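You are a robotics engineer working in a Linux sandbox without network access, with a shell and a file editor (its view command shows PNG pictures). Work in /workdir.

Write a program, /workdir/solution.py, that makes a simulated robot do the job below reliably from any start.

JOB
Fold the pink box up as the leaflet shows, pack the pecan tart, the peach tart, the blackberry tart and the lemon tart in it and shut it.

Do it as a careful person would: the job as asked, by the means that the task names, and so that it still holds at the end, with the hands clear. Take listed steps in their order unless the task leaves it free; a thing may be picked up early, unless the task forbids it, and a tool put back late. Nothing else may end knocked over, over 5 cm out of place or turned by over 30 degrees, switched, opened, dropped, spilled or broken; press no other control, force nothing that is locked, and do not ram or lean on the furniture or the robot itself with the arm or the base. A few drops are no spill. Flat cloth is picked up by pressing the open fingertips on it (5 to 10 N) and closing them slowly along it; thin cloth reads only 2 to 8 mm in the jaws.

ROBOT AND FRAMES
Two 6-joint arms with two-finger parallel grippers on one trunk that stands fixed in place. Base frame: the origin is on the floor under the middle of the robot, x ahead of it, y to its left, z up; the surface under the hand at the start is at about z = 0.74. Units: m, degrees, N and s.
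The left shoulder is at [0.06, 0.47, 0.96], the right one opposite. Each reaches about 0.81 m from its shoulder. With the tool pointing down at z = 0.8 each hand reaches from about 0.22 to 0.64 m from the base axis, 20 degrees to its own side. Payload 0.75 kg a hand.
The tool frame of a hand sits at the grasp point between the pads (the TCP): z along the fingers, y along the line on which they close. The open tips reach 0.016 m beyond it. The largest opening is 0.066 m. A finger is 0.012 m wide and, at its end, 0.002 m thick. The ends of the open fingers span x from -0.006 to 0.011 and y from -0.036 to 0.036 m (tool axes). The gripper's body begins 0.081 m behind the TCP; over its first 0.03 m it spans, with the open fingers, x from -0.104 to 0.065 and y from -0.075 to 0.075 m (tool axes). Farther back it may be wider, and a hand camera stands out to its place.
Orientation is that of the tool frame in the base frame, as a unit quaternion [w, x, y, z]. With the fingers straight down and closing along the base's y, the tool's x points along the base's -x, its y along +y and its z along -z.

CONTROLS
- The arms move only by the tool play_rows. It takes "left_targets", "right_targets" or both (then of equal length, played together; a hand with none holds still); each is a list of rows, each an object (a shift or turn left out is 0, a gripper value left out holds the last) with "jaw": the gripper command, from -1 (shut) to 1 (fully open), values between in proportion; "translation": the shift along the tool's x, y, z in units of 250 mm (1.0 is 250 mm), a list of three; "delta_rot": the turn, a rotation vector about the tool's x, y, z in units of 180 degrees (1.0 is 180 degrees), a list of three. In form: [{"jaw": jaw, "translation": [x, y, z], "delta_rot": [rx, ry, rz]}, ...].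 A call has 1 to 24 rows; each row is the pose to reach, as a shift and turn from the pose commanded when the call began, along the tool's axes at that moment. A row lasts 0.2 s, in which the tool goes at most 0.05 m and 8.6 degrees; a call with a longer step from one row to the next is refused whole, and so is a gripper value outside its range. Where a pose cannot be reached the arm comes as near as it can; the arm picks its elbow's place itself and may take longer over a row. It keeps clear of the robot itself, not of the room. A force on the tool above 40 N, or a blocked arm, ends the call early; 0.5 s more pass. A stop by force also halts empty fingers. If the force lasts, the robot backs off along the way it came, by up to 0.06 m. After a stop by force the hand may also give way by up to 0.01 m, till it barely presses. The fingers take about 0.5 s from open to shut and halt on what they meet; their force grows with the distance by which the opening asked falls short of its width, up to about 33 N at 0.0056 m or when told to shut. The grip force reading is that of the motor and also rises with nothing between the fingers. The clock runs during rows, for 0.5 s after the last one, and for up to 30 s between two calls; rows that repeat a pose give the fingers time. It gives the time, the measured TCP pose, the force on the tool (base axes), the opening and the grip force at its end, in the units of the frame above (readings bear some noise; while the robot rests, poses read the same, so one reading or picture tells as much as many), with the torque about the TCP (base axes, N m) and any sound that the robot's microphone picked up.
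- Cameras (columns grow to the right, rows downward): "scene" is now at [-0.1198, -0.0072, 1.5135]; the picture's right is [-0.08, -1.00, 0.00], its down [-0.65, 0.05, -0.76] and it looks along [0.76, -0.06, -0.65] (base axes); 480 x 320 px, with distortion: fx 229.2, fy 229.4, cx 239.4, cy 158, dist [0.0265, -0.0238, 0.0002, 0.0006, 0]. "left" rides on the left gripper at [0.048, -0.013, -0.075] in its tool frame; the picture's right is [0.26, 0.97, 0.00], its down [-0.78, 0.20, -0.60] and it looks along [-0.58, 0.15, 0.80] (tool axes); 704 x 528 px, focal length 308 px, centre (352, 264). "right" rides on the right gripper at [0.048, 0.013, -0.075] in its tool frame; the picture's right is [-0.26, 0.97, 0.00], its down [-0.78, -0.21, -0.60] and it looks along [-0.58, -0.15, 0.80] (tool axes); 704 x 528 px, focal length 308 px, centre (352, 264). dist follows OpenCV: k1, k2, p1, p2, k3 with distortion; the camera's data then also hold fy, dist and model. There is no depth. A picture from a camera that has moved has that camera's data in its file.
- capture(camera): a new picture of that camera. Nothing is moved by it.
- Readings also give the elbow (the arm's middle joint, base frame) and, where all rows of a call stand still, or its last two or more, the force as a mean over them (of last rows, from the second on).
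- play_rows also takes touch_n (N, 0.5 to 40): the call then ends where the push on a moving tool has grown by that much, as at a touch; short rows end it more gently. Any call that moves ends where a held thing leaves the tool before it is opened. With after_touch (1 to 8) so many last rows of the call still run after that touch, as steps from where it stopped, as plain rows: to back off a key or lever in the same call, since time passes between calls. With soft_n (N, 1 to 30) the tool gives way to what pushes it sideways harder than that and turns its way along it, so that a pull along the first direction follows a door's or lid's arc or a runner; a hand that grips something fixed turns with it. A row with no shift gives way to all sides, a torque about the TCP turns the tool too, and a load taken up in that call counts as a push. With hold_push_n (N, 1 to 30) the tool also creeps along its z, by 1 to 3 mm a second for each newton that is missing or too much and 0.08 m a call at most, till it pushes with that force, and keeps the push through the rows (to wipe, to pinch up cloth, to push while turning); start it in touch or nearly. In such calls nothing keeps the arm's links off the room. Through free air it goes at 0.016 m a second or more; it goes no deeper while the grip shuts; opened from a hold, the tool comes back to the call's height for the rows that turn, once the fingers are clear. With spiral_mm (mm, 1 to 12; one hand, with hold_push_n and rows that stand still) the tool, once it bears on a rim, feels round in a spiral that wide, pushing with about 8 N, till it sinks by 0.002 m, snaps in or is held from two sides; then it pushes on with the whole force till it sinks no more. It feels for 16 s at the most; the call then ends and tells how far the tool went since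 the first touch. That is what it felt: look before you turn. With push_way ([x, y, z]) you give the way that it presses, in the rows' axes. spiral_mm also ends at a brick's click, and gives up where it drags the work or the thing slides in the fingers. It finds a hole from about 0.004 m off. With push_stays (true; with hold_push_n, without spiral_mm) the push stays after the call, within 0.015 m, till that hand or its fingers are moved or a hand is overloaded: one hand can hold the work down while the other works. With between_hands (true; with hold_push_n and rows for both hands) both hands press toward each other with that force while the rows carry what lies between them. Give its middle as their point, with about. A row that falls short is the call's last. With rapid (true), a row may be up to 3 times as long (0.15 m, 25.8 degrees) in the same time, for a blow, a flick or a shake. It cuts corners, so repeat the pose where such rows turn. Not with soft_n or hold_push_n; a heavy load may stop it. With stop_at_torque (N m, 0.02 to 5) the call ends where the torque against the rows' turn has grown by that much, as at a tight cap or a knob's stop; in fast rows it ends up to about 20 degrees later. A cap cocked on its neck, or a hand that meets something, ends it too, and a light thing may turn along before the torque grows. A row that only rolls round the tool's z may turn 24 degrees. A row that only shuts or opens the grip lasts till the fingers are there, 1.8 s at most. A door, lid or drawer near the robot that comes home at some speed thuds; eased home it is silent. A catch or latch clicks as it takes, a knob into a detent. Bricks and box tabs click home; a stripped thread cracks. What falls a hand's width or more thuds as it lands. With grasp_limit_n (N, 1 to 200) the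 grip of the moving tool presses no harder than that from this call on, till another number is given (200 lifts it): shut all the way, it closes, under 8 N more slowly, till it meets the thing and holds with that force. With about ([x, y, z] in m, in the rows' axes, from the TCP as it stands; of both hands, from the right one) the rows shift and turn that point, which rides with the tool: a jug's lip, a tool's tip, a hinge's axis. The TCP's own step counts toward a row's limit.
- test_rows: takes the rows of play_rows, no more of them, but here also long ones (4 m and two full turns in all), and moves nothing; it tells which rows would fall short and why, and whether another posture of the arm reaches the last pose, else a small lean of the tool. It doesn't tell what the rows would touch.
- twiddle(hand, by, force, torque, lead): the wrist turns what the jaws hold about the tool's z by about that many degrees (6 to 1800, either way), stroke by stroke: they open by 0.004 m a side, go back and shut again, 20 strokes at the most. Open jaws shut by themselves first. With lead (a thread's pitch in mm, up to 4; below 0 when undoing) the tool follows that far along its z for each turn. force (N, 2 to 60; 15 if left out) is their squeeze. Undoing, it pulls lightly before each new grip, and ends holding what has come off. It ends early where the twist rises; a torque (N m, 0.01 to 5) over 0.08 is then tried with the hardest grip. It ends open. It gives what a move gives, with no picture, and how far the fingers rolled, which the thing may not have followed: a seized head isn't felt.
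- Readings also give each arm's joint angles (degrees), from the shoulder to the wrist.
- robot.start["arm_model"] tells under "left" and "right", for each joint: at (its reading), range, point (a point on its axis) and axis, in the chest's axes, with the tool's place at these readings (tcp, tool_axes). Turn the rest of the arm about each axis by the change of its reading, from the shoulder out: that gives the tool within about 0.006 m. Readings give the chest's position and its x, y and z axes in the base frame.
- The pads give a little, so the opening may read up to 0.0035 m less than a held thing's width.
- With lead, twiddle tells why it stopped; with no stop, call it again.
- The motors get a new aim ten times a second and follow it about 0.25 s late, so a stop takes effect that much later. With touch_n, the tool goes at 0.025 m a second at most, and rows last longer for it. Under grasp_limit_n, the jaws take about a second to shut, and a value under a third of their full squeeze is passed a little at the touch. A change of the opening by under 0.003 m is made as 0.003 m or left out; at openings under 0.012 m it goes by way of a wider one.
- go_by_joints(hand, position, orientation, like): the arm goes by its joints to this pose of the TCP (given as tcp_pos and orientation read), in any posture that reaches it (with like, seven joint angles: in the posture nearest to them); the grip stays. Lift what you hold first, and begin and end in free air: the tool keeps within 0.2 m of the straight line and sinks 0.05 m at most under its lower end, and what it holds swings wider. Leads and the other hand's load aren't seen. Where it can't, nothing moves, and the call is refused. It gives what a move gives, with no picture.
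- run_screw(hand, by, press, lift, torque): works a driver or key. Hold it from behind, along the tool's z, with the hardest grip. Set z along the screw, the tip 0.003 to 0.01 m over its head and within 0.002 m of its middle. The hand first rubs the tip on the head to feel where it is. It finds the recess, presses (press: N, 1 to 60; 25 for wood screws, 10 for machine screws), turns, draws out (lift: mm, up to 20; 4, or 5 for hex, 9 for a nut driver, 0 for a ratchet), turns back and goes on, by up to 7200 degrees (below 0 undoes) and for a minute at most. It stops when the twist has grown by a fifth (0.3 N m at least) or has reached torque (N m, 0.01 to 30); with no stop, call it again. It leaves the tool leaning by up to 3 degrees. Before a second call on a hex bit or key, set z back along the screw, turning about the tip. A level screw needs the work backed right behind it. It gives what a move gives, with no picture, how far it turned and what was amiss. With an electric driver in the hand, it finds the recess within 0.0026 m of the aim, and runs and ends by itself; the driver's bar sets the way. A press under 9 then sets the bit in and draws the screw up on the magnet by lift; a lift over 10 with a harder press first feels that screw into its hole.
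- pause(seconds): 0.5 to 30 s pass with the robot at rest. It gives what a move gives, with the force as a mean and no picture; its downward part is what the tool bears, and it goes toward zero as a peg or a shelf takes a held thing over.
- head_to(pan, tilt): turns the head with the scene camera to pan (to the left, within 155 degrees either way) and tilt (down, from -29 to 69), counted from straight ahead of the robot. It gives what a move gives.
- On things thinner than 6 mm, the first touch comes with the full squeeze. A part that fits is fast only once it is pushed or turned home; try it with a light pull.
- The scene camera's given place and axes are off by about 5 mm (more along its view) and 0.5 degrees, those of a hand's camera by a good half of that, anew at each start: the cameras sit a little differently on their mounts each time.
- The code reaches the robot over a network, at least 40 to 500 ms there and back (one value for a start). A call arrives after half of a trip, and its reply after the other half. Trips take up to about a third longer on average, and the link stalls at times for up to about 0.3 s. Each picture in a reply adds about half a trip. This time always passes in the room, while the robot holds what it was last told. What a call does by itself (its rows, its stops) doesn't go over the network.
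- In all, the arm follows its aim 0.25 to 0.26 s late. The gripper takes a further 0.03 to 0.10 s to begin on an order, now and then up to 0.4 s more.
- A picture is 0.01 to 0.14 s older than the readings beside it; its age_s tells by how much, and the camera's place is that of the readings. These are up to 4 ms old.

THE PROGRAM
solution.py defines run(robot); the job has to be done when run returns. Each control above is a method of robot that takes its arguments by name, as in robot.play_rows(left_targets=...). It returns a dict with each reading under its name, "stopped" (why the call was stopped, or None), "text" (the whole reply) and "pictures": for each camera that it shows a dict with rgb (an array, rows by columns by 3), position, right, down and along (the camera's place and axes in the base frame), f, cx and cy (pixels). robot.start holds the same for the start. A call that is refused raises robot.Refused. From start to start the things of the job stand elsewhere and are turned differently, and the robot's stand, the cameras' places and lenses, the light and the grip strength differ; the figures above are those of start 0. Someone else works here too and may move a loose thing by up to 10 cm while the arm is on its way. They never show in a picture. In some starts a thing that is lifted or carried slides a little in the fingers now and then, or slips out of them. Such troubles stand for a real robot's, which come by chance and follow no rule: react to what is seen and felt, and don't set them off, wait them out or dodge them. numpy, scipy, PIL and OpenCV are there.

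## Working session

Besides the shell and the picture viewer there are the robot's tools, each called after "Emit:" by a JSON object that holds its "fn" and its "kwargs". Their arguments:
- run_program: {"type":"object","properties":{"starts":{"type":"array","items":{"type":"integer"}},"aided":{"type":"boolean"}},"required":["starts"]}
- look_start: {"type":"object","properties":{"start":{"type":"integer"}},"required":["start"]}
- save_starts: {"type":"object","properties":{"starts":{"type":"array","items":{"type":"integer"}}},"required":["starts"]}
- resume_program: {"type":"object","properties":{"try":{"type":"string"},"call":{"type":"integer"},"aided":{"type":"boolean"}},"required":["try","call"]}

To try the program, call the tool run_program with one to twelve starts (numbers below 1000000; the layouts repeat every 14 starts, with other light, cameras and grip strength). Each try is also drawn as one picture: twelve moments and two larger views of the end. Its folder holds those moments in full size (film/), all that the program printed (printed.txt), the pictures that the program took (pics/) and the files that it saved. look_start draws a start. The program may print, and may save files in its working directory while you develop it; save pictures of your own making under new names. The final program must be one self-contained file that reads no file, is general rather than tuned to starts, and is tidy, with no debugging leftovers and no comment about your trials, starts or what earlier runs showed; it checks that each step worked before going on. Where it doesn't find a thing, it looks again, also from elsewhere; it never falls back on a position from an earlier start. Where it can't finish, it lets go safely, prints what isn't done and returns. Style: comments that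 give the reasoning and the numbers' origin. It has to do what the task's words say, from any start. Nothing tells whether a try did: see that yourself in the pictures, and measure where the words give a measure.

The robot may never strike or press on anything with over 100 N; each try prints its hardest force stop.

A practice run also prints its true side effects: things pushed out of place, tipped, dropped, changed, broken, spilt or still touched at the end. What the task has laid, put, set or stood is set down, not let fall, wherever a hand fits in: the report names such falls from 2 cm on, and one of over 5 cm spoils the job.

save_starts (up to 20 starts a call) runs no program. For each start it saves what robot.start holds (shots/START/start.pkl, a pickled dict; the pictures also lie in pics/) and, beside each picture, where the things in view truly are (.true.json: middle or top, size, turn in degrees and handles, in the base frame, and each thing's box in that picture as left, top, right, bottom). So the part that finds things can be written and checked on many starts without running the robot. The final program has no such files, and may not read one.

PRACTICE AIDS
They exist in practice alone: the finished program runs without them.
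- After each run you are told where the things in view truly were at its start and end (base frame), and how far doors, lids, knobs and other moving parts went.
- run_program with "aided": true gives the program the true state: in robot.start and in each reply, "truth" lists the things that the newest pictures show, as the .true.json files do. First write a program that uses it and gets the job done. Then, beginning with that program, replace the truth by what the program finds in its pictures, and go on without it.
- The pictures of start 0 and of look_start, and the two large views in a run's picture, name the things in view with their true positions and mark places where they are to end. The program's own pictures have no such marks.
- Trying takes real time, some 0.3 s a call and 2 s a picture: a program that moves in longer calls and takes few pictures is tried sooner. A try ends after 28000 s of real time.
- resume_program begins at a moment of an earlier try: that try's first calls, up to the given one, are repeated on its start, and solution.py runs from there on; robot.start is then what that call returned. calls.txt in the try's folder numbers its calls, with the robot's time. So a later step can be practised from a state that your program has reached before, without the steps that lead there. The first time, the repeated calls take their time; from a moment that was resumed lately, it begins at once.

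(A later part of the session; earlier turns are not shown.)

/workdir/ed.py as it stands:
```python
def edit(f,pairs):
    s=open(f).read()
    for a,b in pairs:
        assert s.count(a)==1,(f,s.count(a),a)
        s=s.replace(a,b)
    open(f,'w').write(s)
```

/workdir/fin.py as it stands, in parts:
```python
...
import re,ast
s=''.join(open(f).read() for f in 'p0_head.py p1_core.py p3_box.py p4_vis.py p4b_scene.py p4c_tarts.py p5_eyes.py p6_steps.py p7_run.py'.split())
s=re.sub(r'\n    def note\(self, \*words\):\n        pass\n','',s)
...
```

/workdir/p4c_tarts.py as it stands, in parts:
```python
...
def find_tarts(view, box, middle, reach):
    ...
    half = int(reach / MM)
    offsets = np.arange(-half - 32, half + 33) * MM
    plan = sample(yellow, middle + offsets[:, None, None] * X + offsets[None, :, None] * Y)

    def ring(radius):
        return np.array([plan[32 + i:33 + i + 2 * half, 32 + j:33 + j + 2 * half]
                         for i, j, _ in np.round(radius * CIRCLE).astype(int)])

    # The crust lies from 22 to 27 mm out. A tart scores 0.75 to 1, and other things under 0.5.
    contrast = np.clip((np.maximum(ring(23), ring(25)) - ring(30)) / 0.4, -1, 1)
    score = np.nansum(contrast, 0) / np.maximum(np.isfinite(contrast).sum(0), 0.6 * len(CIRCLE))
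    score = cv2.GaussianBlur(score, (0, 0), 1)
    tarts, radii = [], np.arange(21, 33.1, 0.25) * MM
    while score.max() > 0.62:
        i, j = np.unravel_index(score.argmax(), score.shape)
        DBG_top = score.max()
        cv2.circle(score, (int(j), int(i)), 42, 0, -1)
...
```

```bash
cd /workdir && sed -n 431,850p p6_steps.py
```

```text
            poses = [(arc[0][0] + 0.05 * Z, R), *arc]
            options.append((0.3 * lean + 0.02 * abs(heading), arm, poses[::3] + poses[-1:], poses))
        poses = rig.choose(options, other.outline(other.q))
        rig.travel(arm, *poses[0], 0)
        rig.move(arm, *[Way(*pose) for pose in poses[1:]], *[Way()] * 10)
        self.note("sweep %s %d" % (name, most), arm)
        back = poses[:0:-1][:9]
        rig.move(arm, *[Way(*pose) for pose in back], Way(back[-1][0] + 0.05 * Z))
        self.expect({name: max(start, set_angle(most))})

    def turn_in_ear(self, arm, name, goal, good):
        """Sweeps an ear, aiming at goal degrees, until it stays at good; from the third stroke on 78 will do."""
        extra = 0
        for enough in (good, good, 78, 78):
            self.sweep(arm, name, min(bend_for(goal) + extra, 165))
            self.eyes.look(arm, [name, PANELS[name][0]])
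            if self.box.angle[name] > enough:
                return
            extra += min((goal - self.box.angle[name]) / 0.6, 15)
        raise Trouble("the %s doesn't stay in" % name)

    def roll_front(self, worker, holder):
        """Raises the front wall, rolls the inner wall over the ears and clicks its tabs in.

        The ears fit under the wall top only with the sides upright, and the sides spring back
        to about 85 degrees. So the holder keeps the slacker side up until the wall top has caught
        its ear, and then goes over to the other side.
        """
        rig = self.rig
        rig.park(worker)
        with suppress(Trouble):
            self.eyes.look(holder, SIDES)
        first, second = sorted(SIDES, key=self.box.angle.get)
        self.note("first " + first)
        self.hold_side(holder, first, 91)
        box, front = self.box, self.box.axes @ -Y

        def way(twist, y, z, lean, span, push=None):
            R = leaning(front, lean, 0)
            tip = box.point(0, y * MM, z * MM) + span * MM / 2 * R[:, 1]
            return Way(tip + TIP_HALF * abs((R @ twist)[2, 0]) * Z, R @ twist, span * MM, push)

        def poses(twist):
            return [(w.p, w.R) for w in (way(twist, *row) for row in FRONT_UP + FRONT_DOWN)]

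        twist = self.plan([worker], poses)[1]
        rig.travel(worker, *poses(twist)[0], 0)
        # Tipped back by 5 degrees, the box holds the inner wall's edge 23 mm up, against the
        # worker's finger, and the edge stays there by friction when the box is set down.
        (p, R), pivot, T = holder.pose(), box.point(0, 0.0815, 0), turn(box.axes @ X, -5)
        rig.move(holder, Way(push=-3 * Z), Way(pivot + T @ (p - pivot), T @ R), Way(), turn_step=2)
        self.note("tipped", holder)
        stroke = [way(twist, *row, -3 * front * (-190 < row[0] < -60)) for row in FRONT_UP[1:]]
        rig.move(worker, *stroke[:2], Way(), step=0.006)
        self.note("under", worker)
        rig.move(holder, Way(p, R), Way(push=-10 * Z), turn_step=2)
        self.note("set down", worker)
        rig.move(worker, *stroke[2:], step=0.006)
        self.note("level", worker)
        self.let_go(holder)
        self.hold_side(holder, second, 91, 0.055, held=True)        # far back, clear of the worker's rail
        self.note("level", worker)
        for row in FRONT_DOWN:
            # Jaws that close during a move make the robot think that it lost a load.
            rig.move(worker, Way(width=row[3] * MM))
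            rig.move(worker, way(twist, *row, -4 * Z), step=0.004)
            self.note("down %s" % (row,), worker)
        # The tabs now stand on the floor. Rocking the shut hand forward lifts them by 3 mm, so
        # that they slide to their slots, and rocking it back presses them in.
        rig.move(worker, Way(width=0), *[Way()] * 4, grasp_limit_n=200)
        self.note("squeezed", worker)
        for swing in (5, 8, 11):
            for lean, push in ((swing, 0), (-swing, 8)):
                rocked = way(twist, -71, 15 + 0.2 * lean, lean, 12, -push * Z)
                rig.move(worker, Way(rocked.p, rocked.R, 0, rocked.push), Way(), Way(), turn_step=3)
                self.note("rock %d" % lean, worker)
            if rig.clicks:
                self.expect(LOCKED)
                self.eyes.locked = list(LOCKED)
                break
        upright = way(twist, -72, 15, 0, 12, -8 * Z)
        rig.move(worker, Way(upright.p, upright.R, 0, upright.push), turn_step=3)
        self.note("upright", worker)
        if not rig.clicks:
            raise Trouble("the inner wall's tabs did not click")
        self.let_go(holder)

    def tip_back(self, arm, most):
        """Creases the back wall by rocking the whole box over it, while the lid stays on the table.

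        The crease takes about 0.1 N m, enough to make a side wall swivel between the pads. So the
        hand takes the double front wall, 35 mm deep, which can't but turn with the fingers.
        """
        rig, box = self.rig, self.box
        pivot, back = box.point(0, 0.0815, CARD / 2), box.axes @ Y
        turns = [turn(box.axes @ X, -angle) for angle in np.linspace(0, most, 9)]
        options = []
        for flip, lean, offset in product((0, 180), range(-40, 41, 5), (-0.03, 0, 0.03)):
            p, R = box.point(offset, -0.078, 0.019), hand_axes(-Z, back) @ turn(Z, flip) @ turn(Y, lean)
            poses = [(pivot + T @ (p - pivot), T @ R) for T in turns]
            options.append((0.3 * abs(lean) + 100 * abs(offset), arm, [backed(poses[0], 0.06), *poses], poses))
        poses = rig.choose(options)
        rig.park(rig.other(arm))
        self.grip(arm, poses[0], layers=3)
        # The lid's weight takes the back wall some 15 degrees below its set, unless the box slips away first.
        self.eyes.guesses = [{"back wall": angle} for angle in (set_angle(most) - 15, box.angle["back wall"])]
        rig.move(arm, *[Way(*pose, push=-4 * Z) for pose in poses[1:]], *[Way()] * 10, turn_step=3)
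        self.note("tipped", arm)
        rig.move(arm, *[Way(*pose) for pose in poses[::-1]], turn_step=3)
        self.let_go(arm)
        self.expect(self.eyes.guesses[0])
        self.eyes.follow(arm, ["back wall", "lid"])

    # -- packing

    def quarter(self, centre):
        """Which quarter of the box a tart fills properly; None if it is elsewhere."""
        local = ((centre - self.box.point(0, 0.002, 0)) @ self.box.axes)[:2]
        # Nearer to the middle it would crowd the others, and farther out a wing would cut into it.
        return tuple(np.sign(local)) if 0.024 < abs(local).min() and abs(local).max() < 0.04 else None

    def tart_options(self, arm, centre, leans, width, things):
        """Ways to hold a tart at centre, 13 mm over its foot, with the fingers clear of the things."""
        options = []
        for heading, lean in product(range(0, 360, 15), leans):
            R = turn(Z, heading) @ hand_axes(-Z, Y) @ turn(Y, lean)
            p = centre - 0.0055 * Z + 0.005 * R[:, 2]
            q, room = arm.ik(p, R), hand_room(things, p, R, width) / MM
            if q is not None and room > 1:
                options.append((2 * max(9 - room, 0) + 0.3 * abs(q[5]), arm, [(p + 0.07 * Z, R), (p, R)], (p, R, lean)))
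        return options

    def plan_tart(self, arm, centre):
        """How to take a tart, and how to set it into a free quarter of the box."""
        rig, eyes = self.rig, self.eyes
        things = rig.things()
        things = things[(np.linalg.norm(things - centre, axis=1) > 0.028)]
        others = [other for _, other in eyes.tarts if other is not centre]
        slots = [self.box.point(sx * spread, 0.002 + sy * spread, CRUST - TABLE - 0.001)
                 for sx, sy, spread in product((-1, 1), (-1, 1), (0.030, 0.033))
                 if (sx, sy) not in map(self.quarter, others)]
        slots = [slot for slot in slots if all(np.linalg.norm(slot - other) > 0.055 for other in others)]
        width = RELEASE if abs((centre - self.box.point(0, 0, 0)) @ self.box.axes).max() < 0.08 else OPENING
        takes = [(cost + 0.25 * abs(way[2]), *rest, way)
                 for cost, *rest, way in self.tart_options(arm, centre, range(-45, 46, 5), width, things)]
        for side in (takes, [t for t in takes if t[3][2] > 0], [t for t in takes if t[3][2] < 0]):
            with suppress(Trouble):
                take = rig.choose(side)
                # The tart can swivel between the pads, so the hand may lean a little otherwise at the end.
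                puts = [(cost + 0.3 * abs(way[2] - take[2]), *rest, way) for slot in slots for cost, *rest, way
                        in self.tart_options(arm, slot, take[2] + np.arange(-15, 16, 5), RELEASE, things)]
                return take[:2], rig.choose(puts)[:2], width
        raise Trouble("no way to get a tart into the box")

    def move_tart(self, arm, centre):
        """Takes a tart by its cup and sets it down in the box; leaves it if it is no longer at centre."""
        rig, eyes = self.rig, self.eyes
        (p, R), put, width = self.plan_tart(arm, centre)
        rig.travel(arm, p + 0.07 * Z, R, width)
        # Someone may move it until the last moment, so look again twice on the way down.
        for lift in (0.07, 0.026):
            rig.move(arm, Way(p + lift * Z), Way())
            seen = [new for _, new in eyes.spot_tarts(arm, centre, 0.07) if np.linalg.norm(new - centre) < 0.008]
            if not seen:
                rig.move(arm, Way(p + 0.07 * Z))
                return
            p, centre = p + seen[0] - centre, seen[0]
        rig.settle(arm)
        rig.move(arm, Way(p), Way(), step=0.012)
        # 4 N holds a tart's weight ten times over, and dents come at 7 N.
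        rig.move(arm, Way(width=0), *[Way()] * 5, grasp_limit_n=4)
        self.note("took", arm)
        eyes.tarts = [tart for tart in eyes.tarts if tart[1] is not centre]
        lead = R.T @ (rig.where(arm)[0] - p)
        # The tart keeps its place between the pads, wherever the hand came to rest.
        p, R = put[0] + put[1] @ (lead * [1, 0, 1]), put[1]
        for _ in range(3):
            with suppress(Stopped):
                if rig.gap(arm) > GRIPPED:
                    rig.move(arm, Way(vec(*arm.pose()[0][:2], p[2] + 0.06)), step=0.012, carrying=True)
                    rig.travel(arm, p + 0.06 * Z, R, height=0.068, carrying=True)
                    self.note("over", arm)
                if rig.gap(arm) > GRIPPED:
                    rig.move(arm, Way(p + 0.026 * Z), Way(), step=0.012, carrying=True)
                    rig.settle(arm, carrying=True)
                    rig.move(arm, Way(p), Way(), step=0.006, carrying=True)
                    self.note("put", arm)
                break
        # The cup tapers, so the jaws open past its rim before they rise.
        rig.move(arm, Way(width=RELEASE), *[Way()] * 3, Way(arm.pose()[0] + 0.06 * Z), step=0.012)

    def pack(self):
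        """Sets the tarts into the box in the order asked, each in a quarter of its own."""
        eyes, arm, tray = self.eyes, self.right, self.eyes.tray[0]
        self.rig.park(self.left)
        # A tart that was moved or has slipped is looked for on the sheet, on its way, and round about.
        between = (tray + self.box.point(0, 0, 0)) / 2
        places = [tray, between, *(spot + 0.12 * way for spot in (between, tray) for way in (X, -X)), tray - 0.13 * Y]
        for _ in range(14):
            eyes.look(arm)
            eyes.spot_tarts(arm, self.box.point(0, 0, 0), 0.06)
            if len({self.quarter(centre) for _, centre in eyes.tarts} - {None}) == len(TARTS):
                return
            for place in places:
                if len(eyes.tarts) < len(TARTS):
                    eyes.search_tarts(arm, place)
            loose = [tart for tart in eyes.tarts if self.quarter(tart[1]) is None]
            if not loose:
                raise Trouble("a tart is nowhere to be seen")
            self.move_tart(arm, min(loose, key=lambda tart: TARTS.index(tart[0]))[1])
        raise Trouble("the tarts don't stay where they are set")

    # -- shutting

    def on_lid(self, R, wall, lid):
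        """Where the shut fingers bear on the lid's outside, 50 mm from its end, at these angles."""
        back = self.box.axes @ Y
        F, t = self.box.folded({"back wall": wall, "lid": lid}).frames()["lid"]
        end = t + F @ vec(0, PANELS["lid"][1][:, 1].max(), -CARD / 2)
        # While the lid lies flatter than the fingers' upper side, its end rests on that side.
        slope = max(wall + lid, 67)
        down = min(0.052, end[2] - TABLE - 0.01)                   # the fingertips stay off the table
        return against(end - down * (cos(slope) * back + sin(slope) * Z), sin(slope) * back - cos(slope) * Z, R)

    def is_shut(self):
        """A wing or a flap that had stayed outside would hold the lid 15 degrees open or more.

        From above, the open box's rim has nearly the shut lid's outline, so the tarts must be hidden too.
        """
        wall, lid = self.box.angle["back wall"], self.box.angle["lid"]
        return wall > 82 and wall + lid > 175 and self.eyes.tarts_hidden()

    def shut(self):
        """The left hand pushes the lid over, while the right one backs the box and then tucks the flap in.

        Nothing latches the lid. It is held by the flap, which springs out against the inner wall.
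        """
        rig, pusher, tucker = self.rig, self.left, self.right
        rig.park(tucker)
        self.eyes.look(pusher, ["back wall", "lid"])
        if self.is_shut():
            return
        box, back = self.box, self.box.axes @ Y

        def tucker_poses(twist):
            poses = [(self.box.point(0, y * MM, z * MM), leaning(-back, lean, 0) @ twist) for y, z, lean in TUCK]
            return [(against(p, -back, R) + TIP_HALF * abs(R[2, 0]) * Z, R) for p, R in poses]

        twist = self.plan([tucker], tucker_poses)[1]
        # The back wall has the longer lever, so it comes up first, as the wings need to pass the ears.
        angles = [(wall, max(wall - 30, 0) / 8) for wall in np.linspace(min(box.angle["back wall"], 30) - 6, 90, 8)]
        angles += [(90, lid) for lid in (20, 30, 40, 50, 60, 70, 79, 90)]
        options = []
        for lean, roll in product((42, 38, 34), (90, 270)):
            R = leaning(back, lean, roll)
            poses = [(self.on_lid(R, *pair), R) for pair in angles]
            if R[2, 0] > 0:                    # the smaller camera faces the lid
                options.append((42 - lean, pusher, poses, poses))
        *swing, ajar, home = rig.choose(options, things=np.zeros((0, 3)))

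        rig.travel(pusher, swing[0][0] + 0.07 * back + 0.03 * Z, swing[0][1], 0)
        # Each hand goes by its own camera, and the two differ by some millimetres.
        self.approach(tucker, tucker_poses(twist)[1], 0, within=0.012)
        stop, aside, ready, tuck = tucker_poses(twist)
        rig.move(tucker, Way(stop[0] - 0.004 * back), Way())
        rig.settle(tucker)
        rig.move(tucker, Way(*stop), Way())
        self.eyes.guesses = [dict(zip(("back wall", "lid", "flap"), angles))
                             for angles in ((89, 92, 88), (85, 55, 60), (55, 50, 60), (35, 15, 60))]
        rig.move(pusher, Way(swing[0][0] + 0.02 * back), *[Way(*pose) for pose in swing], Way(), step=0.008)
        self.note("swung", pusher)
        rig.move(tucker, Way(*aside))
        for lift in (0, 0.004, 0.008):
            rig.move(tucker, Way(ready[0] + lift * Z, ready[1], push=0 * Z), Way())
            rig.move(tucker, Way(tuck[0] + lift * Z, push=2 * back), Way(), Way(), step=0.004)
            self.note("tucked", tucker)
            tucked = (rig.where(tucker)[0] - tuck[0]) @ back > -0.005
            if tucked:
                rig.move(pusher, Way(*ajar), Way(), step=0.006)
                self.note("ajar", pusher)
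                break
        rig.move(tucker, Way(push=0 * Z), Way(*backed(ready, 0.01)), Way(*backed(ready, 0.06)))
        if tucked:
            rig.move(pusher, Way(*home, push=-2 * Z), Way(push=-back - 7 * Z), *[Way()] * 5, step=0.006)
            self.note("home", pusher)
        # The finger leaves the way it came, so that a lid that springs up follows it gently.
        rig.move(pusher, Way(push=0 * Z), *[Way(*pose) for pose in swing[:4:-1]], Way(*backed(swing[5], 0.04)))
        self.expect({**self.eyes.guesses[0], "back ear+": 90, "back ear-": 90})
        rig.park(pusher)
        self.eyes.look(tucker, distances=(0.28,) * 4)
        if not self.is_shut():
            raise Trouble("the lid doesn't stay shut")

    # -- the steps of the job; each goes by what was last measured, so it can be taken again

    def get_bearings(self):
        for arm in self.rig.arms:
            self.rig.anchor(arm)
        self.eyes.find_things()
        self.eyes.calibrate()

    def raise_sides(self):
        arms = [self.left]
        for name in SIDES:
            self.prise(arms, name)
        for name in SIDES:
            # Under 81 degrees, a side holds its ear so high that the front wall can't roll over it.
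            if self.box.angle[name] < 84:
                self.stand_up(arms, name, goal=92, good=84, least=81)

    def turn_in_front_ears(self):
        self.carry(*TWO_HANDS)
        for sign in "-+":
            if self.box.angle["front ear" + sign] < 78:
                self.rig.park(self.right)
                self.hold_side(self.left, "side" + sign)
                self.turn_in_ear(self.right, "front ear" + sign, goal=86, good=83)
                self.let_go(self.left)

    def lock_front(self):
        """An ear that was knocked back by a failed stroke is turned in again first."""
        if not self.eyes.locked:
            self.turn_in_front_ears()
            self.roll_front(self.right, self.left)

    def turn_in_back_ears(self):
        for sign in "+-":
            if self.box.angle["back ear" + sign] < 78:
                # The right hand still has the front wall, unless it was taken away after a mishap.
                if not self.at_work(self.right):
                    self.carry(*TWO_HANDS)
                    self.rig.park(self.left)
                    self.hold_side(self.right, "side-", 90, -0.04)
                self.turn_in_ear(self.left, "back ear" + sign, goal=88, good=80)
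        if self.at_work(self.right):
            self.let_go(self.right)

    def raise_back(self):
        """Only a back wall that stays up this far will rise ahead of the lid in shutting."""
        for _ in range(4):
            if self.box.angle["back wall"] >= 18:
                return
            self.carry(*TIPPING)
            self.tip_back(self.left, 88)
        raise Trouble("the back wall doesn't stay up")

    def fold_lid_flaps(self):
        arms = [self.left]
        for name in WINGS:
            self.prise(arms, name)
        for _ in range(4):
            # A wing finds its way past the side wall only from 85 degrees on. The flap is
            # left well short of square, so that it will press on the inner wall.
            for name in WINGS:
                if self.box.angle[name] < 87:
                    self.stand_up(arms, name, goal=92, good=87, least=87)
            self.prise(arms, "flap")
            if self.box.angle["flap"] < 58:
                self.stand_up(arms, "flap", goal=65, good=60, least=58)
            self.eyes.look(self.left, WINGS)
            if min(self.box.angle[name] for name in WINGS) >= 87:
                return
        raise Trouble("the wings don't stay up")

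    def prop_lid(self):
        """Leaves the lid standing off the table, so that a finger can get behind it."""
        self.raise_back()
        self.rig.park(self.left)
        self.eyes.tarts = []
        self.eyes.search_tarts(self.right, self.eyes.tray[0])
        self.carry(*PACKING)

    def recover(self):
        """Frees both hands, and measures the box afresh."""
        self.withdraw()
        if self.eyes.slack[self.left] is FINE_SLACK:
            self.eyes.review(self.left)

    def withdraw(self):
        """Lets go of whatever is held, and parks both hands."""
        for arm in self.rig.arms:
            with suppress(Trouble):
                if self.at_work(arm):
                    self.let_go(arm)
        for arm in self.rig.arms:
            with suppress(Trouble):
                self.rig.park(arm)

    def attempt(self, step):
        """Takes a step up to four times. A box that has only shifted counts as a fifth of a failure."""
        patience, lost = 20, False
        while True:
            try:
                if lost:
                    self.recover()
                return step()
            except (Trouble, ValueError) as trouble:       # the latter: a fit with too little to go on
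                lost = not isinstance(trouble, Moved)
                patience -= 5 if lost else 1
                self.note(trouble)
                if patience <= 0:
                    raise

    def steps(self):
        return [("find the things", self.get_bearings),
                ("raise the sides", self.raise_sides),
                ("turn in the front ears", self.turn_in_front_ears),
                ("lock the front wall", self.lock_front),
                ("turn in the back ears", self.turn_in_back_ears),
                ("raise the back wall", self.raise_back),
                ("fold the lid's wings and flap", self.fold_lid_flaps),
                ("set the box ready for packing", self.prop_lid),
                ("pack the tarts", self.pack),
                ("shut the lid", self.shut)]

    def note(self, *words):
        pass
```

```bash
cd /workdir && python3 - <<'E'
from ed import edit
edit('p4c_tarts.py',[("A tart scores 0.75 to 1, and other things under 0.5.","A tart in plain view scores nearly 1, and other things about 0.3.")])
edit('p5_eyes.py',[("> 0.8:\n                spots","> 0.7:\n                spots")])
E
python3 fin.py; grep -n "DBG\|note(" solution.py; sed -n '/^def find_tarts/,/^class Eyes/p' solution.py | tail -25; tail -25 solution.py; mkdir -p old/v099 && cp p*.py solution.py old/v099/
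```

```text
2181 lines; long: [] trailing: []
unused: {'_'}
        cv2.circle(score, (int(j), int(i)), 42, 0, -1)
        centre = middle + vec(i - half, j - half, 0) * MM
        for _ in range(3):
            # Capped at the crust's own level, so that a yellower filling makes no edge.
            profile = sample(yellow, centre + CIRCLE[:, None] * radii[:, None])
            profile = np.minimum(profile, np.nanmedian(profile[:, 14]))
            fall = (profile[:, :-4] - profile[:, 4:]) * np.exp(-((radii[2:-2] - TART_RADIUS) / 0.005) ** 2)
            whole = np.isfinite(fall).all(1)
            edge = radii[2:-2][fall[whole].argmax(1)]
            fit = least_squares(lambda v: np.r_[v[2] + CIRCLE[whole, :2] @ v[:2] - edge, 2 * (v[2] - TART_RADIUS)],
                                [0, 0, TART_RADIUS], loss="soft_l1", f_scale=0.0007).x
            centre = centre + vec(*fit[:2], 0)
        disc = centre + CIRCLE[:, None] * vec(0.006, 0.01, 0.014, 0.018, 0.0245)[:, None]
        colours = np.log([sample(view.smooth[..., k] + 12, disc) for k in range(3)])
        filling = np.nanmedian(colours[..., :-1], (1, 2)) - np.nanmedian(colours[..., -1], 1)
        tarts.append((kind_of_tart(*filling), centre))
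    return tarts


# How far a hand's camera may be from where it is reckoned (m, rad), before and after calibration.
ROUGH_SLACK = np.repeat([0.008, 0.05], 3)
FINE_SLACK = np.repeat([0.001, 0.004], 3)


class Eyes:
    def steps(self):
        return [("find the things", self.get_bearings),
                ("raise the sides", self.raise_sides),
                ("turn in the front ears", self.turn_in_front_ears),
                ("lock the front wall", self.lock_front),
                ("turn in the back ears", self.turn_in_back_ears),
                ("raise the back wall", self.raise_back),
                ("fold the lid's wings and flap", self.fold_lid_flaps),
                ("set the box ready for packing", self.prop_lid),
                ("pack the tarts", self.pack),
                ("shut the lid", self.shut)]


def run(robot):
    job = Job(robot)
    steps = job.steps()
    for index, (_, step) in enumerate(steps):
        try:
            job.attempt(step)
        except (Trouble, ValueError) as trouble:
            print("Not done: %s. Reason: %s." % ("; ".join(what for what, _ in steps[index:]), trouble))
            break
    else:
        print("The box is folded, packed and shut.")
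    job.withdraw()
```

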